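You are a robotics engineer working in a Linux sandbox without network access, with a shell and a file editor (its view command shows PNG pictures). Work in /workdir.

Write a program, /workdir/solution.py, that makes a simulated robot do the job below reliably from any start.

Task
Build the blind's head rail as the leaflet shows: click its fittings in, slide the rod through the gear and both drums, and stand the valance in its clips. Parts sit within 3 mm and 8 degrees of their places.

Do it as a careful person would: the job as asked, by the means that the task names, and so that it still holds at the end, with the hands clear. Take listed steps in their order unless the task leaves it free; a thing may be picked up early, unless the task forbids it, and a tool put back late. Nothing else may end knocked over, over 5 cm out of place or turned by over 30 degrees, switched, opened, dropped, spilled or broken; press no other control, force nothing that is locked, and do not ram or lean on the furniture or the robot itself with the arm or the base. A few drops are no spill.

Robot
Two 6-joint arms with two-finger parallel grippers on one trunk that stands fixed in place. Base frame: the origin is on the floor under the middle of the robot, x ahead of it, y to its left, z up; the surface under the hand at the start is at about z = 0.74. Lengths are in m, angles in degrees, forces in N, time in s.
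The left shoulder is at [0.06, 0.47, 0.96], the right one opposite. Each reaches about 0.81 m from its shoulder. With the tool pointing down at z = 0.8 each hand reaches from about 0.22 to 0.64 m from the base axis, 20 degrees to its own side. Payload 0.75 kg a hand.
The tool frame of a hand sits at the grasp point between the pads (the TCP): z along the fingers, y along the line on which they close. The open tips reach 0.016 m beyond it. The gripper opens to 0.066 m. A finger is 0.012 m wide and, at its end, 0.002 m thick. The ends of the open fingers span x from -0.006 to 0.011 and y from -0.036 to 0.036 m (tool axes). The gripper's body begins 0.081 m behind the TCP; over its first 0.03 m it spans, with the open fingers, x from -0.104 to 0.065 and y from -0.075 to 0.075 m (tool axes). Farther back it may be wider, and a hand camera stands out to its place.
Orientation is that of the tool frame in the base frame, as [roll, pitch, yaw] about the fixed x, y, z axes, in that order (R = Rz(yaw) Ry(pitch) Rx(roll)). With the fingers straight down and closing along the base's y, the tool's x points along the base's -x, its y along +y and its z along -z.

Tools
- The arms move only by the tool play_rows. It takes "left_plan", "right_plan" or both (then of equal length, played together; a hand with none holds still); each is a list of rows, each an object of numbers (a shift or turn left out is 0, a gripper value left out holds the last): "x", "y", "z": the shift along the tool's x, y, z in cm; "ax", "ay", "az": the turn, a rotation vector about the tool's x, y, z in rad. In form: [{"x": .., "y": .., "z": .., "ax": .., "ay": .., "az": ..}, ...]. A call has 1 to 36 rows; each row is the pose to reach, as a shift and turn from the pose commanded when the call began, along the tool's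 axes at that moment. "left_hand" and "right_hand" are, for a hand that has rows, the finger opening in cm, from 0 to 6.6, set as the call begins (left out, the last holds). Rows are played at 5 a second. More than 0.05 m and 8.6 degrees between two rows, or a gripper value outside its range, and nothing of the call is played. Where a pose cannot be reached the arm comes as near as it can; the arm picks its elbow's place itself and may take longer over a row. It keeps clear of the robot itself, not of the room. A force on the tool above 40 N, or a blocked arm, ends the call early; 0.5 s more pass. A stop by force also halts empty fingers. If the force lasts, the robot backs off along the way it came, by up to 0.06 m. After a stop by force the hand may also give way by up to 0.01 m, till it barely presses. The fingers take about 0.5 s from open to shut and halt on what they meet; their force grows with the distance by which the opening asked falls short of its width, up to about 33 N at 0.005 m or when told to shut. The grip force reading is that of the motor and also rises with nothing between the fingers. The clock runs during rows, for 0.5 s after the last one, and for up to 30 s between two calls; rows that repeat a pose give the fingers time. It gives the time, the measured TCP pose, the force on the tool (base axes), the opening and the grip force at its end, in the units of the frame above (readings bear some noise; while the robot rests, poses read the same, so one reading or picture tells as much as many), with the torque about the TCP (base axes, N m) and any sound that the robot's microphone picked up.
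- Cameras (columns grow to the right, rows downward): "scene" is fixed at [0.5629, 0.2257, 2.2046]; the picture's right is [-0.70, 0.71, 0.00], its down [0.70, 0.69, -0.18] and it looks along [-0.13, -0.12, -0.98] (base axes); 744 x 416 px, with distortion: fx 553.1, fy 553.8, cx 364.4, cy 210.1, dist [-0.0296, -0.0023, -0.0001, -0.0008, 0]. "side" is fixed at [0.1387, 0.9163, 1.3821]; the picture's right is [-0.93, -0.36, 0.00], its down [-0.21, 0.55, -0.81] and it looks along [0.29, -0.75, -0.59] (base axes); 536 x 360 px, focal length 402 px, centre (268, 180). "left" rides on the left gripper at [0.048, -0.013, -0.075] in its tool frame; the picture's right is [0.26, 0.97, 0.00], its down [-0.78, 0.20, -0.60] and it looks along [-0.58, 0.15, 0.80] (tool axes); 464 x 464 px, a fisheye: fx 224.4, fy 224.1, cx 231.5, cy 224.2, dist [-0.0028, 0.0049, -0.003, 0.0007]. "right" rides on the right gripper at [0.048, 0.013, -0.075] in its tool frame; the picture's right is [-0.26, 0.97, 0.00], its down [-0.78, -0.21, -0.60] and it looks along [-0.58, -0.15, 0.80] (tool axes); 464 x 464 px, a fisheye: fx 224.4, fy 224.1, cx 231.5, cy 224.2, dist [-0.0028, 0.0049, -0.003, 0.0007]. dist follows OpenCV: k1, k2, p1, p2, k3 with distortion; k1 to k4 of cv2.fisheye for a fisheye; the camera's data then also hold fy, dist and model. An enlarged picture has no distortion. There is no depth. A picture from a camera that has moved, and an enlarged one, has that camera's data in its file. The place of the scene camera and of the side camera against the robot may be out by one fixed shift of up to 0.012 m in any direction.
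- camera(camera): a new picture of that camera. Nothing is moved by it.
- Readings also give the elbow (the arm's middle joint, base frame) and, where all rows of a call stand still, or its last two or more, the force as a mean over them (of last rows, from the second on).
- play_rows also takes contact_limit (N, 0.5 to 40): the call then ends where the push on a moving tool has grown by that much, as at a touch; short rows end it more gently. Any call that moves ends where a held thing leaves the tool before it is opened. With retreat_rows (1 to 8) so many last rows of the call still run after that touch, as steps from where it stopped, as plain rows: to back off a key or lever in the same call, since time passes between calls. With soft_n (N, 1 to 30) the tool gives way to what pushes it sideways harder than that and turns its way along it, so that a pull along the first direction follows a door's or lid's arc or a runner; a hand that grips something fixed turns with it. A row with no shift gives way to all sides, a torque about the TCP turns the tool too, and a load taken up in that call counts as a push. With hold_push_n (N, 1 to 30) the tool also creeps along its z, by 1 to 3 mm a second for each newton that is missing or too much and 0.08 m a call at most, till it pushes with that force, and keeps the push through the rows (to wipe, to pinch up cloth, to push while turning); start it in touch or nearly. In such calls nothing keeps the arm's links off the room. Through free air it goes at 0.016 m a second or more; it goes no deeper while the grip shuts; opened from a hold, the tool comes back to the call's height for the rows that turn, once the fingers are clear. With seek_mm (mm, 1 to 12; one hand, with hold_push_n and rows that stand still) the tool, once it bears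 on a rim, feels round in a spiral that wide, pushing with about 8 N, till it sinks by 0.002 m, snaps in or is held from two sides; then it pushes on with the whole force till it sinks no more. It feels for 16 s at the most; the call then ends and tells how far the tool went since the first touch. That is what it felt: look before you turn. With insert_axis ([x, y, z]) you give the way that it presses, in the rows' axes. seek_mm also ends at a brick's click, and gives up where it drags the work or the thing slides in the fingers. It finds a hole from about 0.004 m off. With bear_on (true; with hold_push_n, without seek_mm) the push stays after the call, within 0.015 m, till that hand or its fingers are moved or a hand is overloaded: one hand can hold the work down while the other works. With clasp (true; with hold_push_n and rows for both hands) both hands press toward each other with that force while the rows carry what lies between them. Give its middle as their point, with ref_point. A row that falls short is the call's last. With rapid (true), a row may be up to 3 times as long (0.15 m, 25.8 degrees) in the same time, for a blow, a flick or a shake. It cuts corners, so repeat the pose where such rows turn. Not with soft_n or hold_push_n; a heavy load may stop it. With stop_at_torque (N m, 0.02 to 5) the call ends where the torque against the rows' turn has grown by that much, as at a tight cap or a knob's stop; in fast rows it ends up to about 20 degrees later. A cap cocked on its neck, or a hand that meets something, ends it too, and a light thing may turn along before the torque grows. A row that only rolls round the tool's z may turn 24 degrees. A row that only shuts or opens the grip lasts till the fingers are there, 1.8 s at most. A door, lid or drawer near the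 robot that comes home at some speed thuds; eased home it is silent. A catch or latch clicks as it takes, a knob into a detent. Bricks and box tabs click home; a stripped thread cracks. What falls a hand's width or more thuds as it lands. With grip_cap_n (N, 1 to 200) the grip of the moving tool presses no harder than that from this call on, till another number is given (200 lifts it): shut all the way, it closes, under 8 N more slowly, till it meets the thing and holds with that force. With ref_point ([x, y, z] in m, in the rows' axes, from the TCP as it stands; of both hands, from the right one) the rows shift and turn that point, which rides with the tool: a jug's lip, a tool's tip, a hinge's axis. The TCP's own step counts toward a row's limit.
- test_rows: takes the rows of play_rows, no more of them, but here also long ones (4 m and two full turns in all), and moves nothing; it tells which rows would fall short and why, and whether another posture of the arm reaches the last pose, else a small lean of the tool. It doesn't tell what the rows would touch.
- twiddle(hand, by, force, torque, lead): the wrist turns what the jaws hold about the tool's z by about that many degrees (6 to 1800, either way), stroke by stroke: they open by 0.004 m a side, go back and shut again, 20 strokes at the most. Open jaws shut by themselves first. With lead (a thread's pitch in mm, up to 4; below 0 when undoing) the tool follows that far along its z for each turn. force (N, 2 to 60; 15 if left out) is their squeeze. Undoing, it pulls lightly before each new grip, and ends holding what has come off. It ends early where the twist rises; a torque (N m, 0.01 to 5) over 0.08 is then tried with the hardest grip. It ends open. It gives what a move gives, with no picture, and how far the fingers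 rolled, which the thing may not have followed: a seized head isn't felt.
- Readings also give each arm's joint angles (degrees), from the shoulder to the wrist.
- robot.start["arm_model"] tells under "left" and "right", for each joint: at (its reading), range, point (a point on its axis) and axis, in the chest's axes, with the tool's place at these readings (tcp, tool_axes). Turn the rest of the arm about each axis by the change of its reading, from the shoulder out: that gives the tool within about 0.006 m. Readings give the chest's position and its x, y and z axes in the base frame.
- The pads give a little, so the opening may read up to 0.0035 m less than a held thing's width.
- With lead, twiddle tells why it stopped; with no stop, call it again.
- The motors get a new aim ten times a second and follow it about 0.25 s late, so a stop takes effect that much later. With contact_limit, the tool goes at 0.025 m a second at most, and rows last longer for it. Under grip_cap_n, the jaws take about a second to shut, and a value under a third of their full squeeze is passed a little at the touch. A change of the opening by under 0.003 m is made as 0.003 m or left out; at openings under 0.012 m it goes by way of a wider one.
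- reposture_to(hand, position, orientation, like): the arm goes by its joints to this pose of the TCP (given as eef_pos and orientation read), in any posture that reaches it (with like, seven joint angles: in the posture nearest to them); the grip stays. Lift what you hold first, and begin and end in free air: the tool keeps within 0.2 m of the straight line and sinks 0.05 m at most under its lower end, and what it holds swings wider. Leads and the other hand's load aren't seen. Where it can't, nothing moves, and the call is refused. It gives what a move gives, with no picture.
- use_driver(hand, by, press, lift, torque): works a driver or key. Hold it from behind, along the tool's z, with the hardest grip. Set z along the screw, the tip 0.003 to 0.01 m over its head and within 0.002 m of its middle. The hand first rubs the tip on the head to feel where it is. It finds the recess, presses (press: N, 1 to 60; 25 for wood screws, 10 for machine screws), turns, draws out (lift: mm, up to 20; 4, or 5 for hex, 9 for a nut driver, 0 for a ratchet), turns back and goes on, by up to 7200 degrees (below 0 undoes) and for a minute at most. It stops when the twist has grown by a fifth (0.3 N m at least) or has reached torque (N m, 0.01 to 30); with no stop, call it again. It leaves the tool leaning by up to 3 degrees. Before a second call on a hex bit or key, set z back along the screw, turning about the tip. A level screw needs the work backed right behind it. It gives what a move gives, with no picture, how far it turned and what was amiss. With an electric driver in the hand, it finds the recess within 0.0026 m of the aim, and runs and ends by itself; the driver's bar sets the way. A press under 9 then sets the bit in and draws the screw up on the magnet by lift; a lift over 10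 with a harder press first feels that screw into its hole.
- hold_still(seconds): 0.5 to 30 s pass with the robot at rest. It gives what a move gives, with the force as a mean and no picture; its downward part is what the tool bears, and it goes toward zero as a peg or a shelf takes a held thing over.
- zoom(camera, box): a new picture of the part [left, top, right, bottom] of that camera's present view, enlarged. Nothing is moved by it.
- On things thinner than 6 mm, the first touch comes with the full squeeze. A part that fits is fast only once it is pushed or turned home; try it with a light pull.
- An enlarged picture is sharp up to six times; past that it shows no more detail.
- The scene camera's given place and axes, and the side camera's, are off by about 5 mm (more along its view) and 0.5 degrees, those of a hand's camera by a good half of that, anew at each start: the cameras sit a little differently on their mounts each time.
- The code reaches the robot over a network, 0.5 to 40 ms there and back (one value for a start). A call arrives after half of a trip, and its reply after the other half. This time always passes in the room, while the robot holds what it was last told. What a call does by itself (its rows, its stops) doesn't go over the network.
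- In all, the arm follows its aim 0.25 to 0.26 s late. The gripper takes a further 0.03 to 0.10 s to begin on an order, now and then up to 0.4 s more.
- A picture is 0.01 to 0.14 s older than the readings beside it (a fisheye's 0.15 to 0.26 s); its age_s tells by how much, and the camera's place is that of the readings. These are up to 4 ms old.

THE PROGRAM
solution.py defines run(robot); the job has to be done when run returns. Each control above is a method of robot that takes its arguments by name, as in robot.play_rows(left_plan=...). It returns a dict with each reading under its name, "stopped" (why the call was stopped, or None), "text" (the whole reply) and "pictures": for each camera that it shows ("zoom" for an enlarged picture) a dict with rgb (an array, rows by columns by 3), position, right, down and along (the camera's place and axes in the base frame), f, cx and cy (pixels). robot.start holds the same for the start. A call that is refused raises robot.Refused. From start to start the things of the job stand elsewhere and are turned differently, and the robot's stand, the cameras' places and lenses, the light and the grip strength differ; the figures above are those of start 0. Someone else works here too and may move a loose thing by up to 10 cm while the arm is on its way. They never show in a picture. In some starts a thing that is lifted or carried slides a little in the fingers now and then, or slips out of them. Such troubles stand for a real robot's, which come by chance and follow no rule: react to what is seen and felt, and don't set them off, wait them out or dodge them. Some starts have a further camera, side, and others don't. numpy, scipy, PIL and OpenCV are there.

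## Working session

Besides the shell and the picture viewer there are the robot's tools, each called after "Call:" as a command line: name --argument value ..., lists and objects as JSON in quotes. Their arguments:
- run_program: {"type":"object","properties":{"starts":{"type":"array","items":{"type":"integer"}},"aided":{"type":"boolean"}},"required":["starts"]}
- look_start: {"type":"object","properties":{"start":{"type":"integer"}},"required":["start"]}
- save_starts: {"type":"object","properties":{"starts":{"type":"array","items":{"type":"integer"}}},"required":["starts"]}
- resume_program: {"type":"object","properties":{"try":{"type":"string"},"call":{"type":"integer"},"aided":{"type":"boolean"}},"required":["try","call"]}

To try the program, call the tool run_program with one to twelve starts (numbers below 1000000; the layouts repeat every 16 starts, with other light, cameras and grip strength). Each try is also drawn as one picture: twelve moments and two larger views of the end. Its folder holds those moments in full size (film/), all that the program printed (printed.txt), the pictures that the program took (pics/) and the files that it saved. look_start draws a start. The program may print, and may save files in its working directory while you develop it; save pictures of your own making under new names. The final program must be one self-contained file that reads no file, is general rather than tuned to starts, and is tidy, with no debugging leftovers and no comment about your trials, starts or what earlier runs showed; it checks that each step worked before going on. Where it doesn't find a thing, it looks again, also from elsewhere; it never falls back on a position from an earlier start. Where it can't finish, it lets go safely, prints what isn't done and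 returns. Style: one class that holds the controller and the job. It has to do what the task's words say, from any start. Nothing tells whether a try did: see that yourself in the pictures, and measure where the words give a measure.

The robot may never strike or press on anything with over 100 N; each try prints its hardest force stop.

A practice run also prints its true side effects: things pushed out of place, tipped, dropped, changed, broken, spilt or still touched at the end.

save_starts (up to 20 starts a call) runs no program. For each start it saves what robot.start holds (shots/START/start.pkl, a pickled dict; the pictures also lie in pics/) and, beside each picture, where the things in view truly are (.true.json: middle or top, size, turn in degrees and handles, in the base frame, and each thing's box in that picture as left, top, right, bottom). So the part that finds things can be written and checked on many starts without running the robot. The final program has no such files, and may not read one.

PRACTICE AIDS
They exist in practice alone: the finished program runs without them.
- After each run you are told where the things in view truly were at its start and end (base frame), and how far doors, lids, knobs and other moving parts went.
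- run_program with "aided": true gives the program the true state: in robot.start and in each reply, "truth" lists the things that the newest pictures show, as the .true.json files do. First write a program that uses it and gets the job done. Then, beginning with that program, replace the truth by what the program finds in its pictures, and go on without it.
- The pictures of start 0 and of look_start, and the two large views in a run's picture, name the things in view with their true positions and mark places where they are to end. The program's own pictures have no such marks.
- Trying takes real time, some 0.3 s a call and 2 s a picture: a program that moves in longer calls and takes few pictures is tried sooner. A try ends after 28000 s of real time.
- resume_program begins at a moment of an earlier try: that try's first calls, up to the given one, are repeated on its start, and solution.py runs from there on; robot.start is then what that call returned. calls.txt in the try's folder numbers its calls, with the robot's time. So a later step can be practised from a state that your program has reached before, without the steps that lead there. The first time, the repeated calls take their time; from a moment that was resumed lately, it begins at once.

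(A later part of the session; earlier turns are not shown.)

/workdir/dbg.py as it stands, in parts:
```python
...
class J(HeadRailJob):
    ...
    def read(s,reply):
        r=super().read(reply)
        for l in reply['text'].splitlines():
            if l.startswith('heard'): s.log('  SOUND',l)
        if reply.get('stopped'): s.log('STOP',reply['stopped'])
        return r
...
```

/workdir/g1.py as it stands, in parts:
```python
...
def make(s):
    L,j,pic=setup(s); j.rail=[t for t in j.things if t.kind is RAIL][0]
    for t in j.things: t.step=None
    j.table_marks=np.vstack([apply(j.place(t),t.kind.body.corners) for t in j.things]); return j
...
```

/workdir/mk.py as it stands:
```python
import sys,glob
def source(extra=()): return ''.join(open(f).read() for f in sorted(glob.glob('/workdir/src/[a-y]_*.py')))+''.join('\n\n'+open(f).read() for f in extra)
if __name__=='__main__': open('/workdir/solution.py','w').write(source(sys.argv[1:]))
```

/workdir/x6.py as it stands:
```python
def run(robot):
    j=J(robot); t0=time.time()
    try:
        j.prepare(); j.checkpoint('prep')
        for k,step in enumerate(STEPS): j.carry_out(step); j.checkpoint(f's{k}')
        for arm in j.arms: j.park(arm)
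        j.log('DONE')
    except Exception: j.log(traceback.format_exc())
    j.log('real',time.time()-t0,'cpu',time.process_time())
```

```bash
cd /workdir && cat f13.py | head -40; sed -i 's/^    for t in j.things: t.step=None/    j.mishaps=[]\n    for t in j.things: t.step=None/' g1.py; (python3 g1.py 16 17 18 19 20 21 22 23 > /tmp/a.txt 2>&1 &  python3 g1.py 24 25 26 27 28 29 30 31 > /tmp/b.txt 2>&1; wait); cat /tmp/a.txt /tmp/b.txt
```

```text
from f9 import *
class R: pass
def setup(s):
    L=LOG(s); r=R(); r.start=L['start']; j=HeadRailJob(r); j.things=[]; pic=scene_of(L); C=j.place(j.scene)
    fn=f'/tmp/found{s}.pkl'
    ALL={k.name:k for k in FITTINGS+[RAIL,BOARD,REST,LEAFLET,ROD,VALANCE]}
    if not os.path.exists(fn):
        known=[(PLATFORM,np.eye(4))]; big=find_things(pic,C,[RAIL,BOARD,REST],known); out=[(f.kind,f.frame,False) for f in big]
        for f in big:
            if f.kind is REST: out+=[(VALANCE,f.frame@shift(0,43.3,6),False),(ROD,f.frame@shift(0,0,19)@turn(X,30),False)]
        for w in ([LEAFLET],[k for k in FITTINGS for _ in range(k.count)]):
            out+=[(f.kind,f.frame,f.leaning) for f in find_things(pic,C,w,known+[(k.body,F) for k,F,_ in out])]
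        pickle.dump([(k.name,F,l) for k,F,l in out],open(fn,'wb'))
    for n,F,l in pickle.load(open(fn,'rb')):
        t=j.add_node(F,None,np.array((200,200,3,8,8,30) if l else (200,200,0.1,0.1,0.1,30)),kind=ALL[n],lost=False); j.things.append(t); j.sighted(t,j.scene,F,np.array((2,2,3,8,8,3) if l else (2,1,0.1,0.1,0.1,0.3) if t.kind.long else (0.7,0.7,0.1,0.1,0.1,2)))
    return L,j,pic
def anchor(j,pic,t):
    return
    back=inverse(j.place(j.scene)); items=[(t.kind.body,back@j.place(t))]+[(b,back@f) for b,f in j.screens(j.scene,[t])]
    rates=j.relative_rates(t,j.scene); 
    lean=j.covariance[t.at+2,t.at+2]>1e-6
    fit=fit_edges(pic,items,1,lying_spread(j.place(j.scene),None,1,2,*((1,3) if lean else ())),False)
    fit.rates=rates; fit.floor=np.repeat([0.4*MM,0.4*MM/t.kind.body.radius],3)**2; fit.step=gap(fit.frames[0],items[0][1])
    P=np.diag([1,1,0,0,0,1.]) if not lean else np.eye(6)
    j.learn(fit,[True])
if __name__=='__main__':
  for s in map(int,sys.argv[1:]):
    L,j,pic=setup(s)
    for t in j.things: anchor(j,pic,t)
    t0=time.time(); ims=[]
    for h,q,T,p in L['views']:
        if p.get('model')!='fisheye': continue
        arm=j.arms[h=='right']; j.note_joints(arm,q); arm.width=0.066
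        first=not hasattr(arm,'seen'); arm.seen=True
        fg=j.measure(p,arm.camera,j.fingers(arm))
        vis=sorted([(j.in_view(p,arm.camera,t),k) for k,t in enumerate(j.things)],reverse=True)
        ts=[j.things[k] for v,k in vis if v>80 and j.things[k].kind is not LEAFLET][:10]
        before=j.place(arm); g=j.measure(p,arm.camera,ts); d=gap(j.place(arm),before)
        print(s,h[0],fg*1,' '.join(f'{t.kind.name.split()[-1][:2]}{t.found*100:.0f}' for t in ts),'|',d[:3]/MM,d[3:]/DEG)
    print('time',round(time.time()-t0,1),[a.errors[:6]/DEG for a in j.arms],[np.sqrt(np.diag(j.covariance))[a.at:a.at+6]/DEG for a in j.arms])
16 33 RAIL[-12. -32.] l1:0.5(w2,7>7) pla r3:4.9(w51,0>0) pla r3:4.6(w51,0>0) cli l2H:5.3(w9,52>45) cli r2:4.3(w9,15>15) cli l2:4.7(w9,15>15) val l1:2.2(w6,30>30)
17 33 pla r3:4.9(w51,15>15) cli l1:1.1(w9,44>37) cli l2:4.4(w13,15>15) cli r2T8:13.8(w11,46>46) val l1:0.4(w6,7>8)
18 15 gea l3T8:8.0(w47,8>8) pla r3:10.2(w51,53>52) cli l1:3.0(w9,45>45) cli l1:2.6(w9,52>37) cli l3:5.7(w9,8>0) val l1:1.6(w6,30>30)
19 39 pla r3:4.9(w51,0>0) pla r3:5.3(w51,15>15) cli r2H:4.0(w9,37>53) cli l2:4.4(w9,30>30) cli r2T8:7.5(w11,2>11) val l1:0.9(w6,15>15)
20 21 RAIL[-0. 40.] l1:0.5(w2,0>0) pla r3:5.7(w51,0>0) cli l2H:4.1(w9,30>60) cli l2H:4.2(w9,30>60) cli l2:4.8(w9,3>0) val l1:1.7(w6,30>30)
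21 26 pla r3:4.6(w51,0>0) cli l2H:4.2(w9,37>53) cli r2:3.3(w9,0>0) cli l2:4.2(w9,1>0) val l1:0.1(w6,7>8)
22 38 RAIL[ -0. -36.] l1:0.7(w2,15>15) pla r3:4.5(w51,0>0) cli l2H:4.4(w9,37>52) cli l2:5.2(w13,15>15) ASIDE l1:2.6(w6,30>30) [530. 560.] 60 cli l2T16:13.6(w47,52>52) val l1:0.4(w6,15>15)
23 23 gea l3:4.5(w46,8>8) pla r3:4.6(w51,0>0) cli l2H:4.1(w9,38>52) cli l2:3.4(w9,0>0) cli l2:3.9(w9,7>8) val l1:-0.0(w6,0>0)
24 30 pla r3:4.5(w51,0>0) cli l1:1.8(w9,54>30) cli l2:4.9(w9,0>0) cli l2:4.6(w9,15>15) val l1:0.9(w6,15>15)
25 25 pla r3:4.6(w51,8>7) cli r2H:4.2(w9,23>67) cli r2:3.8(w9,0>0) cli l2:5.0(w13,10>15) val l1:0.2(w6,8>7)
26 47 RAIL[ -0. -40.] l1:0.9(w2,15>15) pla r3:4.9(w51,0>0) pla r3:4.6(w51,0>0) cli l2H:4.4(w9,37>52) cli l2:5.2(w9,8>7) ASIDE l1T8:5.2(w7,24>24) [510. 560.] 90 cli l2:6.4(w9,37>38) val l1:0.6(w6,15>15)
27 35 RAIL[ -8. -36.] l1:0.8(w2,15>15) cra NONE dru r2T16:9.0(w30,34>34) pla r3:4.5(w51,0>0) cli r2H:3.9(w9,38>52) cli r2:4.0(w9,0>0) cli l2:4.4(w9,30>30) val l1T8:5.6(w7,31>31) 
   the right drum cradle: goal l reach0 free0 [] | r reach192 free50 [(40, 8), (40, 15), (40, 23), (40, 30)]  spots 24 
       from [383.74 333.94] l reach201 free198 [(40, 0), (40, 7), (40, 8), (40, 15)] | r reach0 free0 []
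28 27 RAIL[-12. -16.] l1:0.5(w2,0>0) loc NONE pla r3:4.8(w51,0>0) pla r3:5.3(w51,15>15) cli l1:3.2(w9,45>45) cli r3:5.5(w9,0>0) cli l2:3.9(w9,2>0) val l1:0.4(w6,7>7) 
   the cord lock: goal l reach62 free12 [(32, 22), (32, 30), (32, 37), (32, 52)] | r reach86 free28 [(32, 7), (32, 15), (32, 22), (32, 30)]  spots 15 
       from [305.59  14.78] l reach70 free53 [(32, 0), (32, 7), (32, 8), (32, 15)] | r reach58 free45 [(32, 0), (32, 7), (32, 8), (32, 15)]
29 24 pla r3:5.2(w51,0>0) cli l1:3.0(w9,45>45) cli l2:3.6(w9,0>0) cli l2:4.8(w13,10>0) val l1:1.1(w6,22>23)
30 26 pla r3:4.5(w51,0>0) cli r2H:4.0(w9,30>60) cli l2:4.2(w9,15>15) cli l2:4.8(w13,15>15) val l1:0.7(w6,15>15)
31 34 gea l3:4.6(w46,0>0) pla r3:4.5(w51,0>0) cli l1:3.5(w9,45>45) cli l2:4.1(w9,7>8) cli l2:3.8(w9,8>7) val l1:-0.0(w6,0>0)
```

```bash
cd /workdir && cp -r src bak/src_ctx8 && python3 mk.py dbg.py x6.py && python3 -c "import ast;ast.parse(open('solution.py').read())"
```

```text
(no output)
```

Call:
run_program --starts '[60,61,62,63,64,65,66,67,68,69,70,71]'

```text
start 60: the program ran to its end; ended at 1510 s after 722 calls; force stops 0; side effects: none; picture: runs/027_start60/film.png
truly, at the start (base frame, m): head rail middle [0.47, 0.16, 0.761], turned -90.0 degrees; ladder drum middle [0.265, 0.219, 0.753], turned 76.0 degrees; ladder drum middle [0.343, 0.387, 0.757], turned 104.0 degrees; tilt rod middle [0.554, 0.206, 0.759], turned -80.0 degrees; valance middle [0.597, 0.214, 0.772], turned -80.0 degrees; tilt gear middle [0.374, 0.496, 0.753], turned 97.0 degrees; cord lock middle [0.303, 0.018, 0.756], turned -82.0 degrees; drum cradle middle [0.442, 0.577, 0.757], turned 76.0 degrees; drum cover middle [0.38, -0.04, 0.75], turned 94.0 degrees; end plate middle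 [0.554, -0.086, 0.745], turned -126.0 degrees; drum cradle middle [0.458, 0.491, 0.757], turned 120.0 degrees; drum cover middle [0.521, -0.165, 0.75], turned -74.0 degrees; end plate middle [0.39, -0.142, 0.745], turned -131.0 degrees; valance clip middle [0.469, 0.423, 0.748], turned -113.0 degrees; valance clip middle [0.379, 0.075, 0.748], turned -107.0 degrees; valance clip middle [0.302, -0.152, 0.748], turned -74.0 degrees
truly, at the end (base frame, m): head rail middle [0.456, 0.151, 0.761], turned -89.0 degrees; ladder drum middle [0.454, 0.25, 0.764], turned -89.0 degrees; ladder drum middle [0.458, 0.05, 0.764], turned 91.0 degrees; tilt rod middle [0.455, 0.176, 0.763], turned -89.0 degrees; valance middle [0.421, 0.151, 0.772], turned -89.0 degrees; tilt gear middle [0.452, 0.323, 0.76], turned 91.0 degrees; cord lock middle [0.46, -0.017, 0.759], turned -89.0 degrees; drum cradle middle [0.454, 0.251, 0.761], turned 92.0 degrees; drum cover middle [0.454, 0.251, 0.782], turned 91.0 degrees; end plate middle [0.461, -0.061, 0.762], turned -89.0 degrees; drum cradle middle [0.459, 0.051, 0.761], turned -89.0 degrees; drum cover middle [0.459, 0.051, 0.782], turned -89.0 degrees; end plate middle [0.451, 0.364, 0.762], turned 92.0 degrees; valance clip middle [0.427, 0.013, 0.763], turned -89.0 degrees; valance clip middle [0.424, 0.151, 0.763], turned -88.0 degrees; valance clip middle [0.42, 0.289, 0.763], turned -89.0 degrees
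While fitting the left end plate: the fingers missed the end plate.
While fitting the left end plate: the end plate does not go in.
While fitting the left end plate: it does not click this way up.

start 61: the program ran to its end; ended at 1386 s after 679 calls; force stops 0; side effects: none; picture: runs/027_start61/film.png
truly, at the start (base frame, m): head rail middle [0.481, 0.202, 0.761], turned -90.0 degrees; ladder drum middle [0.48, 0.46, 0.753], turned 168.0 degrees; ladder drum middle [0.358, -0.089, 0.753], turned -74.0 degrees; tilt rod middle [0.549, 0.157, 0.759], turned -91.0 degrees; valance middle [0.592, 0.156, 0.772], turned -91.0 degrees; tilt gear middle [0.373, 0.591, 0.753], turned -147.0 degrees; cord lock middle [0.468, -0.114, 0.756], turned 127.0 degrees; drum cradle middle [0.368, 0.45, 0.757], turned -37.0 degrees; drum cover middle [0.412, -0.218, 0.75], turned -33.0 degrees; end plate middle [0.294, -0.161, 0.745], turned 156.0 degrees; drum cradle middle [0.554, 0.439, 0.757], turned -94.0 degrees; drum cover middle [0.258, 0.321, 0.75], turned -9.0 degrees; end plate middle [0.266, -0.01, 0.745], turned -99.0 degrees; valance clip middle [0.416, 0.32, 0.748], turned -155.0 degrees; valance clip middle [0.374, 0.152, 0.752], turned -4.0 degrees; valance clip middle [0.338, 0.013, 0.748], turned -51.0 degrees
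truly, at the end (base frame, m): head rail middle [0.474, 0.203, 0.761], turned -89.0 degrees; ladder drum middle [0.472, 0.302, 0.764], turned 91.0 degrees; ladder drum middle [0.476, 0.102, 0.764], turned -89.0 degrees; tilt rod middle [0.474, 0.227, 0.763], turned -89.0 degrees; valance middle [0.439, 0.202, 0.772], turned -89.0 degrees; tilt gear middle [0.471, 0.375, 0.76], turned 91.0 degrees; cord lock middle [0.477, 0.035, 0.759], turned -89.0 degrees; drum cradle middle [0.476, 0.103, 0.761], turned 91.0 degrees; drum cover middle [0.476, 0.103, 0.782], turned -89.0 degrees; end plate middle [0.471, 0.416, 0.762], turned 91.0 degrees; drum cradle middle [0.472, 0.303, 0.761], turned -89.0 degrees; drum cover middle [0.472, 0.303, 0.782], turned 91.0 degrees; end plate middle [0.477, -0.009, 0.762], turned -88.0 degrees; valance clip middle [0.44, 0.341, 0.763], turned -89.0 degrees; valance clip middle [0.444, 0.065, 0.763], turned -89.0 degrees; valance clip middle [0.442, 0.203, 0.763], turned -89.0 degrees
While fitting the right end plate: it does not click this way up.

start 62: the program ran to its end; ended at 1383 s after 680 calls; force stops 0; side effects: none; picture: runs/027_start62/film.png
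truly, at the start (base frame, m): head rail middle [0.42, 0.11, 0.761], turned -90.0 degrees; ladder drum middle [0.516, 0.386, 0.753], turned 114.0 degrees; ladder drum middle [0.215, 0.399, 0.753], turned -115.0 degrees; tilt rod middle [0.501, 0.128, 0.759], turned -96.0 degrees; valance middle [0.544, 0.123, 0.772], turned -96.0 degrees; tilt gear middle [0.297, 0.513, 0.753], turned 85.0 degrees; cord lock middle [0.583, -0.172, 0.756], turned -78.0 degrees; drum cradle middle [0.285, 0.424, 0.757], turned -67.0 degrees; drum cover middle [0.436, -0.269, 0.75], turned -78.0 degrees; end plate middle [0.505, -0.324, 0.745], turned -153.0 degrees; drum cradle middle [0.391, 0.378, 0.757], turned 19.0 degrees; drum cover middle [0.293, -0.307, 0.75], turned -166.0 degrees; end plate middle [0.283, -0.199, 0.745], turned -172.0 degrees; valance clip middle [0.214, 0.3, 0.748], turned -133.0 degrees; valance clip middle [0.359, 0.089, 0.748], turned -64.0 degrees; valance clip middle [0.31, -0.136, 0.748], turned 65.0 degrees
truly, at the end (base frame, m): head rail middle [0.427, 0.1, 0.761], turned -90.0 degrees; ladder drum middle [0.427, 0.199, 0.764], turned 90.0 degrees; ladder drum middle [0.427, -0.001, 0.764], turned -90.0 degrees; tilt rod middle [0.427, 0.124, 0.763], turned -90.0 degrees; valance middle [0.392, 0.099, 0.772], turned -90.0 degrees; tilt gear middle [0.428, 0.272, 0.76], turned 90.0 degrees; cord lock middle [0.426, -0.068, 0.759], turned -91.0 degrees; drum cradle middle [0.426, 0.0, 0.761], turned 90.0 degrees; drum cover middle [0.426, 0.0, 0.782], turned 89.0 degrees; end plate middle [0.426, -0.112, 0.762], turned -90.0 degrees; drum cradle middle [0.428, 0.2, 0.761], turned 90.0 degrees; drum cover middle [0.428, 0.2, 0.782], turned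 90.0 degrees; end plate middle [0.428, 0.312, 0.762], turned 89.0 degrees; valance clip middle [0.394, -0.038, 0.763], turned -90.0 degrees; valance clip middle [0.395, 0.1, 0.763], turned -90.0 degrees; valance clip middle [0.396, 0.238, 0.763], turned -90.0 degrees
While fitting the cord lock: the cord lock is not where it was.

start 63: the program ran to its end; ended at 350 s after 167 calls; force stops 0; side effects: none; picture: runs/027_start63/film.png
truly, at the start (base frame, m): head rail middle [0.425, 0.131, 0.761], turned -90.0 degrees; ladder drum middle [0.278, 0.01, 0.753], turned -136.0 degrees; ladder drum middle [0.205, 0.35, 0.753], turned -94.0 degrees; tilt rod middle [0.505, 0.243, 0.759], turned -84.0 degrees; valance middle [0.548, 0.248, 0.772], turned -84.0 degrees; tilt gear middle [0.262, 0.453, 0.753], turned 147.0 degrees; cord lock middle [0.33, -0.036, 0.756], turned -103.0 degrees; drum cradle middle [0.241, 0.583, 0.757], turned 118.0 degrees; drum cover middle [0.245, -0.118, 0.75], turned 102.0 degrees; end plate middle [0.34, -0.125, 0.745], turned 166.0 degrees; drum cradle middle [0.372, 0.676, 0.757], turned 81.0 degrees; drum cover middle [0.563, -0.266, 0.75], turned 53.0 degrees; end plate middle [0.321, -0.207, 0.745], turned -78.0 degrees; valance clip middle [0.443, 0.522, 0.748], turned 127.0 degrees; valance clip middle [0.354, 0.349, 0.748], turned -103.0 degrees; valance clip middle [0.356, 0.231, 0.748], turned 10.0 degrees
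truly, at the end (base frame, m): head rail middle [0.425, 0.131, 0.761], turned -90.0 degrees; ladder drum middle [0.278, 0.01, 0.753], turned -136.0 degrees; ladder drum middle [0.205, 0.35, 0.753], turned -94.0 degrees; tilt rod middle [0.505, 0.243, 0.759], turned -84.0 degrees; valance middle [0.548, 0.248, 0.772], turned -84.0 degrees; tilt gear middle [0.262, 0.453, 0.753], turned 147.0 degrees; cord lock middle [0.33, -0.036, 0.756], turned -103.0 degrees; drum cradle middle [0.241, 0.583, 0.757], turned 118.0 degrees; drum cover middle [0.245, -0.118, 0.75], turned 102.0 degrees; end plate middle [0.34, -0.125, 0.745], turned 166.0 degrees; drum cradle middle [0.372, 0.676, 0.757], turned 81.0 degrees; drum cover middle [0.563, -0.266, 0.75], turned 53.0 degrees; end plate middle [0.321, -0.207, 0.745], turned -78.0 degrees; valance clip middle [0.443, 0.522, 0.748], turned 127.0 degrees; valance clip middle [0.354, 0.349, 0.748], turned -103.0 degrees; valance clip middle [0.356, 0.231, 0.748], turned 10.0 degrees
While fitting the tilt gear: the fingers missed the tilt gear.
While fitting the tilt gear: the fingers missed the tilt gear.
While fitting the tilt gear: the fingers missed the tilt gear.
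While fitting the tilt gear: the fingers missed the tilt gear.
While fitting the tilt gear: the fingers missed the tilt gear.
While fitting the tilt gear: the fingers missed the tilt gear.
While fitting the tilt gear: the fingers missed the tilt gear.
While fitting the tilt gear: the fingers missed the tilt gear.

start 64: the program ran to its end; ended at 1225 s after 642 calls; force stops 0; side effects: none; picture: runs/027_start64/film.png
truly, at the start (base frame, m): head rail middle [0.52, 0.11, 0.761], turned -90.0 degrees; ladder drum middle [0.374, -0.014, 0.753], turned 167.0 degrees; ladder drum middle [0.318, 0.22, 0.753], turned -87.0 degrees; tilt rod middle [0.59, 0.122, 0.759], turned -87.0 degrees; valance middle [0.633, 0.124, 0.772], turned -87.0 degrees; tilt gear middle [0.423, 0.43, 0.753], turned -68.0 degrees; cord lock middle [0.546, -0.302, 0.756], turned -121.0 degrees; drum cradle middle [0.508, 0.48, 0.757], turned 2.0 degrees; drum cover middle [0.388, -0.107, 0.75], turned -49.0 degrees; end plate middle [0.493, -0.199, 0.745], turned 130.0 degrees; drum cradle middle [0.412, 0.539, 0.757], turned -33.0 degrees; drum cover middle [0.406, -0.225, 0.75], turned 82.0 degrees; end plate middle [0.307, -0.063, 0.745], turned 61.0 degrees; valance clip middle [0.43, 0.279, 0.751], turned 1.0 degrees; valance clip middle [0.448, 0.006, 0.748], turned -170.0 degrees; valance clip middle [0.315, 0.088, 0.748], turned -75.0 degrees
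truly, at the end (base frame, m): head rail middle [0.512, 0.081, 0.761], turned -90.0 degrees; ladder drum middle [0.511, -0.02, 0.764], turned -90.0 degrees; ladder drum middle [0.511, 0.18, 0.764], turned 90.0 degrees; tilt rod middle [0.511, 0.105, 0.763], turned -90.0 degrees; valance middle [0.633, 0.124, 0.772], turned -87.0 degrees; tilt gear middle [0.512, 0.253, 0.76], turned 90.0 degrees; cord lock middle [0.512, -0.087, 0.759], turned -91.0 degrees; drum cradle middle [0.512, 0.181, 0.761], turned -90.0 degrees; drum cover middle [0.512, -0.019, 0.782], turned -90.0 degrees; end plate middle [0.512, 0.294, 0.762], turned -90.0 degrees; drum cradle middle [0.512, -0.019, 0.761], turned 90.0 degrees; drum cover middle [0.512, 0.181, 0.782], turned 90.0 degrees; end plate middle [0.284, -0.074, 0.745], turned 157.0 degrees; valance clip middle [0.43, 0.279, 0.751], turned 1.0 degrees; valance clip middle [0.448, 0.006, 0.748], turned -170.0 degrees; valance clip middle [0.315, 0.088, 0.748], turned -75.0 degrees
While fitting the right end plate: no way was found to bring the end plate on.
While fitting the right end plate: no way was found to bring the end plate on.
While fitting the right end plate: the fingers missed the end plate.
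While fitting the right end plate: no way was found to bring the right end plate to its place.
While fitting the right end plate: no way was found to bring the right end plate to its place.
While fitting the right end plate: no way was found to bring the right end plate to its place.
While fitting the right end plate: no way was found to bring the right end plate to its place.
While fitting the right end plate: no way was found to bring the right end plate to its place.

start 65: the program ran to its end; ended at 1415 s after 667 calls; force stops 0; side effects: none; picture: runs/027_start65/film.png
truly, at the start (base frame, m): head rail middle [0.432, 0.08, 0.761], turned -90.0 degrees; ladder drum middle [0.267, 0.5, 0.753], turned 69.0 degrees; ladder drum middle [0.345, -0.011, 0.753], turned 161.0 degrees; tilt rod middle [0.493, 0.119, 0.759], turned -90.0 degrees; valance middle [0.536, 0.119, 0.772], turned -90.0 degrees; tilt gear middle [0.341, 0.539, 0.753], turned 69.0 degrees; cord lock middle [0.265, -0.087, 0.756], turned -141.0 degrees; drum cradle middle [0.539, 0.409, 0.757], turned -53.0 degrees; drum cover middle [0.368, -0.186, 0.75], turned -90.0 degrees; end plate middle [0.277, -0.297, 0.745], turned 101.0 degrees; drum cradle middle [0.222, 0.652, 0.757], turned 105.0 degrees; drum cover middle [0.433, -0.207, 0.75], turned 106.0 degrees; end plate middle [0.583, -0.188, 0.745], turned 9.0 degrees; valance clip middle [0.21, 0.101, 0.748], turned -105.0 degrees; valance clip middle [0.568, -0.074, 0.748], turned 16.0 degrees; valance clip middle [0.243, 0.36, 0.748], turned 126.0 degrees
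truly, at the end (base frame, m): head rail middle [0.431, 0.082, 0.761], turned -90.0 degrees; ladder drum middle [0.429, -0.02, 0.764], turned 89.0 degrees; ladder drum middle [0.431, 0.18, 0.764], turned -91.0 degrees; tilt rod middle [0.431, 0.106, 0.763], turned -91.0 degrees; valance middle [0.396, 0.08, 0.772], turned -90.0 degrees; tilt gear middle [0.432, 0.254, 0.76], turned 89.0 degrees; cord lock middle [0.43, -0.086, 0.759], turned 90.0 degrees; drum cradle middle [0.432, 0.182, 0.761], turned -91.0 degrees; drum cover middle [0.43, -0.018, 0.782], turned 89.0 degrees; end plate middle [0.433, 0.294, 0.762], turned -91.0 degrees; drum cradle middle [0.43, -0.018, 0.761], turned -91.0 degrees; drum cover middle [0.432, 0.182, 0.782], turned -90.0 degrees; end plate middle [0.429, -0.131, 0.762], turned -90.0 degrees; valance clip middle [0.399, 0.082, 0.763], turned -90.0 degrees; valance clip middle [0.398, -0.056, 0.763], turned -90.0 degrees; valance clip middle [0.4, 0.22, 0.763], turned -91.0 degrees
While fitting the right end plate: it does not click this way up.

start 66: the program ran to its end; ended at 1689 s after 851 calls; force stops 0; side effects: none; picture: runs/027_start66/film.png
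truly, at the start (base frame, m): head rail middle [0.518, 0.245, 0.761], turned -90.0 degrees; ladder drum middle [0.308, 0.348, 0.753], turned 124.0 degrees; ladder drum middle [0.301, 0.587, 0.753], turned 116.0 degrees; tilt rod middle [0.595, 0.229, 0.759], turned -89.0 degrees; valance middle [0.638, 0.23, 0.772], turned -89.0 degrees; tilt gear middle [0.659, 0.51, 0.753], turned 76.0 degrees; cord lock middle [0.466, -0.087, 0.756], turned -53.0 degrees; drum cradle middle [0.441, 0.692, 0.757], turned 148.0 degrees; drum cover middle [0.322, -0.144, 0.75], turned 132.0 degrees; end plate middle [0.642, -0.085, 0.745], turned 7.0 degrees; drum cradle middle [0.352, 0.687, 0.757], turned -159.0 degrees; drum cover middle [0.328, 0.029, 0.75], turned 22.0 degrees; end plate middle [0.358, 0.128, 0.745], turned 96.0 degrees; valance clip middle [0.329, 0.221, 0.748], turned 20.0 degrees; valance clip middle [0.423, 0.567, 0.748], turned -25.0 degrees; valance clip middle [0.448, 0.326, 0.751], turned -21.0 degrees
truly, at the end (base frame, m): head rail middle [0.511, 0.246, 0.761], turned -88.0 degrees; ladder drum middle [0.507, 0.345, 0.764], turned -88.0 degrees; ladder drum middle [0.515, 0.145, 0.764], turned -88.0 degrees; tilt rod middle [0.51, 0.27, 0.763], turned -88.0 degrees; valance middle [0.476, 0.244, 0.772], turned -88.0 degrees; tilt gear middle [0.504, 0.418, 0.76], turned -87.0 degrees; cord lock middle [0.518, 0.078, 0.759], turned 93.0 degrees; drum cradle middle [0.516, 0.146, 0.761], turned -88.0 degrees; drum cover middle [0.516, 0.146, 0.782], turned 92.0 degrees; end plate middle [0.502, 0.458, 0.762], turned -88.0 degrees; drum cradle middle [0.507, 0.346, 0.761], turned 92.0 degrees; drum cover middle [0.507, 0.346, 0.782], turned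 93.0 degrees; end plate middle [0.52, 0.034, 0.762], turned 92.0 degrees; valance clip middle [0.479, 0.245, 0.763], turned -87.0 degrees; valance clip middle [0.473, 0.382, 0.763], turned -88.0 degrees; valance clip middle [0.485, 0.107, 0.763], turned -87.0 degrees
While fitting the left end plate: the end plate does not go in.
While fitting the left end plate: it does not click this way up.
While fitting the left end plate: it does not click this way up.

start 67: the program ran to its end; ended at 1220 s after 550 calls; force stops 0; side effects: none; picture: runs/027_start67/film.png
truly, at the start (base frame, m): head rail middle [0.42, 0.06, 0.761], turned -90.0 degrees; ladder drum middle [0.214, 0.336, 0.753], turned 1.0 degrees; ladder drum middle [0.228, 0.199, 0.753], turned -100.0 degrees; tilt rod middle [0.478, 0.06, 0.759], turned -90.0 degrees; valance middle [0.521, 0.061, 0.772], turned -90.0 degrees; tilt gear middle [0.523, 0.439, 0.753], turned -3.0 degrees; cord lock middle [0.328, -0.071, 0.756], turned -21.0 degrees; drum cradle middle [0.404, 0.565, 0.757], turned 120.0 degrees; drum cover middle [0.407, -0.23, 0.75], turned -102.0 degrees; end plate middle [0.583, -0.171, 0.745], turned 156.0 degrees; drum cradle middle [0.282, 0.356, 0.757], turned -151.0 degrees; drum cover middle [0.208, -0.12, 0.75], turned 170.0 degrees; end plate middle [0.263, -0.229, 0.745], turned -150.0 degrees; valance clip middle [0.245, 0.057, 0.753], turned -163.0 degrees; valance clip middle [0.33, -0.148, 0.748], turned 40.0 degrees; valance clip middle [0.348, 0.158, 0.748], turned -57.0 degrees
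truly, at the end (base frame, m): head rail middle [0.419, 0.059, 0.761], turned -90.0 degrees; ladder drum middle [0.419, 0.157, 0.764], turned -90.0 degrees; ladder drum middle [0.418, -0.043, 0.764], turned 90.0 degrees; tilt rod middle [0.419, 0.083, 0.763], turned -90.0 degrees; valance middle [0.521, 0.061, 0.772], turned -90.0 degrees; tilt gear middle [0.42, 0.231, 0.76], turned -91.0 degrees; cord lock middle [0.419, -0.109, 0.759], turned 89.0 degrees; drum cradle middle [0.42, 0.159, 0.761], turned -90.0 degrees; drum cover middle [0.42, 0.159, 0.782], turned -90.0 degrees; end plate middle [0.42, 0.271, 0.762], turned -90.0 degrees; drum cradle middle [0.419, -0.041, 0.761], turned 90.0 degrees; drum cover middle [0.419, -0.041, 0.782], turned 90.0 degrees; end plate middle [0.263, -0.229, 0.745], turned -150.0 degrees; valance clip middle [0.245, 0.057, 0.753], turned -163.0 degrees; valance clip middle [0.33, -0.148, 0.748], turned 40.0 degrees; valance clip middle [0.348, 0.158, 0.748], turned -57.0 degrees
While fitting the right end plate: no way was found to bring the right end plate to its place.
While fitting the right end plate: no way was found to bring the right end plate to its place.
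While fitting the right end plate: no way was found to bring the right end plate to its place.
While fitting the right end plate: no way was found to bring the right end plate to its place.
While fitting the right end plate: no way was found to bring the right end plate to its place.
While fitting the right end plate: no way was found to bring the right end plate to its place.
While fitting the right end plate: no way was found to bring the right end plate to its place.
While fitting the right end plate: no way was found to bring the right end plate to its place.

start 68: the program ran to its end; ended at 1477 s after 733 calls; force stops 0; side effects: none; picture: runs/027_start68/film.png
truly, at the start (base frame, m): head rail middle [0.52, 0.16, 0.761], turned -90.0 degrees; ladder drum middle [0.445, 0.114, 0.753], turned 165.0 degrees; ladder drum middle [0.354, 0.373, 0.759], turned -63.0 degrees; tilt rod middle [0.589, 0.171, 0.759], turned -89.0 degrees; valance middle [0.632, 0.172, 0.772], turned -89.0 degrees; tilt gear middle [0.358, 0.513, 0.753], turned -139.0 degrees; cord lock middle [0.587, -0.107, 0.756], turned 169.0 degrees; drum cradle middle [0.462, 0.497, 0.757], turned -29.0 degrees; drum cover middle [0.426, -0.022, 0.75], turned -113.0 degrees; end plate middle [0.422, -0.102, 0.745], turned -8.0 degrees; drum cradle middle [0.454, 0.231, 0.757], turned 176.0 degrees; drum cover middle [0.387, -0.175, 0.75], turned 53.0 degrees; end plate middle [0.511, -0.221, 0.745], turned -6.0 degrees; valance clip middle [0.338, 0.319, 0.751], turned -177.0 degrees; valance clip middle [0.292, 0.372, 0.748], turned 26.0 degrees; valance clip middle [0.312, 0.146, 0.748], turned 39.0 degrees
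truly, at the end (base frame, m): head rail middle [0.514, 0.192, 0.761], turned -91.0 degrees; ladder drum middle [0.515, 0.291, 0.764], turned -91.0 degrees; ladder drum middle [0.513, 0.091, 0.764], turned 89.0 degrees; tilt rod middle [0.514, 0.216, 0.763], turned -91.0 degrees; valance middle [0.478, 0.192, 0.772], turned -90.0 degrees; tilt gear middle [0.516, 0.364, 0.76], turned -90.0 degrees; cord lock middle [0.513, 0.024, 0.759], turned -90.0 degrees; drum cradle middle [0.515, 0.292, 0.761], turned -91.0 degrees; drum cover middle [0.515, 0.292, 0.782], turned 89.0 degrees; end plate middle [0.516, 0.404, 0.762], turned -91.0 degrees; drum cradle middle [0.513, 0.092, 0.761], turned -91.0 degrees; drum cover middle [0.513, 0.092, 0.782], turned -91.0 degrees; end plate middle [0.512, -0.021, 0.762], turned -90.0 degrees; valance clip middle [0.481, 0.054, 0.763], turned -89.0 degrees; valance clip middle [0.483, 0.33, 0.763], turned -91.0 degrees; valance clip middle [0.482, 0.192, 0.763], turned -91.0 degrees
While fitting the right end plate: it does not click this way up.

start 69: the program ran to its end; ended at 1354 s after 641 calls; force stops 0; side effects: hr end1 is still touched; picture: runs/027_start69/film.png
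truly, at the start (base frame, m): head rail middle [0.415, 0.265, 0.761], turned -91.0 degrees; ladder drum middle [0.347, 0.5, 0.753], turned 70.0 degrees; ladder drum middle [0.217, 0.359, 0.753], turned -172.0 degrees; tilt rod middle [0.486, 0.158, 0.759], turned -88.0 degrees; valance middle [0.529, 0.16, 0.772], turned -88.0 degrees; tilt gear middle [0.281, 0.54, 0.753], turned -101.0 degrees; cord lock middle [0.284, -0.239, 0.756], turned -11.0 degrees; drum cradle middle [0.27, 0.658, 0.757], turned -64.0 degrees; drum cover middle [0.211, 0.227, 0.75], turned 73.0 degrees; end plate middle [0.407, -0.254, 0.745], turned 144.0 degrees; drum cradle middle [0.43, 0.593, 0.757], turned -81.0 degrees; drum cover middle [0.31, -0.142, 0.75], turned 33.0 degrees; end plate middle [0.507, -0.182, 0.745], turned 145.0 degrees; valance clip middle [0.288, 0.412, 0.754], turned 140.0 degrees; valance clip middle [0.456, -0.079, 0.748], turned 69.0 degrees; valance clip middle [0.26, -0.023, 0.748], turned 126.0 degrees
truly, at the end (base frame, m): 
While fitting the left end plate: it does not click this way up.
While fitting the left end plate: it does not click this way up.
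While fitting the left end plate: no way was found to bring the end plate on.
While fitting the left end plate: no way was found to bring the end plate on.
While fitting the left end plate: no way was found to bring the end plate on.
While fitting the left end plate: no way was found to bring the end plate on.
While fitting the left end plate: no way was found to bring the end plate on.
While fitting the left end plate: no way was found to bring the end plate on.

start 70: the program ran to its end; ended at 2872 s after 1440 calls; force stops 0; side effects: none; picture: runs/027_start70/film.png
truly, at the start (base frame, m): head rail middle [0.52, 0.06, 0.761], turned -90.0 degrees; ladder drum middle [0.531, 0.522, 0.753], turned -159.0 degrees; ladder drum middle [0.45, 0.097, 0.753], turned -98.0 degrees; tilt rod middle [0.591, 0.134, 0.759], turned -92.0 degrees; valance middle [0.634, 0.132, 0.772], turned -92.0 degrees; tilt gear middle [0.405, 0.328, 0.753], turned -6.0 degrees; cord lock middle [0.537, -0.255, 0.756], turned 113.0 degrees; drum cradle middle [0.519, 0.594, 0.757], turned 94.0 degrees; drum cover middle [0.437, -0.215, 0.75], turned 115.0 degrees; end plate middle [0.444, -0.105, 0.745], turned 166.0 degrees; drum cradle middle [0.536, 0.361, 0.757], turned 179.0 degrees; drum cover middle [0.453, -0.036, 0.75], turned -92.0 degrees; end plate middle [0.334, -0.108, 0.745], turned -19.0 degrees; valance clip middle [0.687, 0.107, 0.748], turned 14.0 degrees; valance clip middle [0.456, 0.21, 0.748], turned 77.0 degrees; valance clip middle [0.318, 0.187, 0.748], turned -155.0 degrees
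truly, at the end (base frame, m): head rail middle [0.519, 0.026, 0.761], turned -89.0 degrees; ladder drum middle [0.518, 0.125, 0.764], turned 91.0 degrees; ladder drum middle [0.52, -0.075, 0.764], turned -90.0 degrees; tilt rod middle [0.519, 0.05, 0.763], turned -89.0 degrees; valance middle [0.634, 0.132, 0.772], turned -92.0 degrees; tilt gear middle [0.517, 0.198, 0.76], turned 91.0 degrees; cord lock middle [0.521, -0.142, 0.759], turned 90.0 degrees; drum cradle middle [0.518, 0.126, 0.761], turned -90.0 degrees; drum cover middle [0.52, -0.074, 0.782], turned -90.0 degrees; end plate middle [0.522, -0.186, 0.762], turned 91.0 degrees; drum cradle middle [0.52, -0.074, 0.761], turned 91.0 degrees; drum cover middle [0.518, 0.126, 0.782], turned -91.0 degrees; end plate middle [0.517, 0.239, 0.762], turned -90.0 degrees; valance clip middle [0.687, 0.107, 0.748], turned 14.0 degrees; valance clip middle [0.487, 0.026, 0.763], turned -89.0 degrees; valance clip middle [0.486, 0.164, 0.763], turned -89.0 degrees
While fitting the right valance clip: no way was found to bring the right valance clip to its place.
While fitting the right valance clip: the valance clip is nowhere to be seen.
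While fitting the right valance clip: the valance clip is nowhere to be seen.
While fitting the right valance clip: the valance clip is nowhere to be seen.
While fitting the right valance clip: the valance clip is nowhere to be seen.
While fitting the right valance clip: the valance clip is nowhere to be seen.
While fitting the right valance clip: the valance clip is nowhere to be seen.
While fitting the right valance clip: the valance clip is nowhere to be seen.

start 71: the program ran to its end; ended at 1471 s after 766 calls; force stops 0; side effects: none; picture: runs/027_start71/film.png
truly, at the start (base frame, m): head rail middle [0.419, 0.262, 0.761], turned -93.0 degrees; ladder drum middle [0.514, 0.694, 0.753], turned -117.0 degrees; ladder drum middle [0.217, 0.447, 0.753], turned -149.0 degrees; tilt rod middle [0.492, 0.26, 0.759], turned -90.0 degrees; valance middle [0.535, 0.26, 0.772], turned -90.0 degrees; tilt gear middle [0.398, 0.559, 0.753], turned 176.0 degrees; cord lock middle [0.286, 0.123, 0.756], turned 5.0 degrees; drum cradle middle [0.44, 0.662, 0.757], turned -118.0 degrees; drum cover middle [0.614, -0.03, 0.75], turned 56.0 degrees; end plate middle [0.425, -0.077, 0.745], turned -170.0 degrees; drum cradle middle [0.323, 0.593, 0.757], turned 31.0 degrees; drum cover middle [0.337, -0.067, 0.75], turned -100.0 degrees; end plate middle [0.251, -0.098, 0.745], turned 127.0 degrees; valance clip middle [0.258, -0.004, 0.748], turned 124.0 degrees; valance clip middle [0.589, 0.278, 0.748], turned 95.0 degrees; valance clip middle [0.233, 0.139, 0.748], turned -169.0 degrees
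truly, at the end (base frame, m): head rail middle [0.415, 0.251, 0.761], turned -92.0 degrees; ladder drum middle [0.418, 0.35, 0.764], turned -92.0 degrees; ladder drum middle [0.411, 0.15, 0.764], turned -92.0 degrees; tilt rod middle [0.415, 0.275, 0.763], turned -92.0 degrees; valance middle [0.379, 0.254, 0.772], turned -92.0 degrees; tilt gear middle [0.421, 0.423, 0.76], turned 88.0 degrees; cord lock middle [0.409, 0.084, 0.759], turned -92.0 degrees; drum cradle middle [0.418, 0.351, 0.761], turned -92.0 degrees; drum cover middle [0.411, 0.151, 0.782], turned -92.0 degrees; end plate middle [0.407, 0.039, 0.762], turned -92.0 degrees; drum cradle middle [0.411, 0.151, 0.761], turned 88.0 degrees; drum cover middle [0.418, 0.351, 0.782], turned 88.0 degrees; end plate middle [0.423, 0.464, 0.762], turned 87.0 degrees; valance clip middle [0.388, 0.391, 0.763], turned -93.0 degrees; valance clip middle [0.377, 0.115, 0.763], turned -92.0 degrees; valance clip middle [0.382, 0.253, 0.763], turned -92.0 degrees
While fitting the right end plate: it does not click this way up.
While fitting the right end plate: the end plate does not go in.
```

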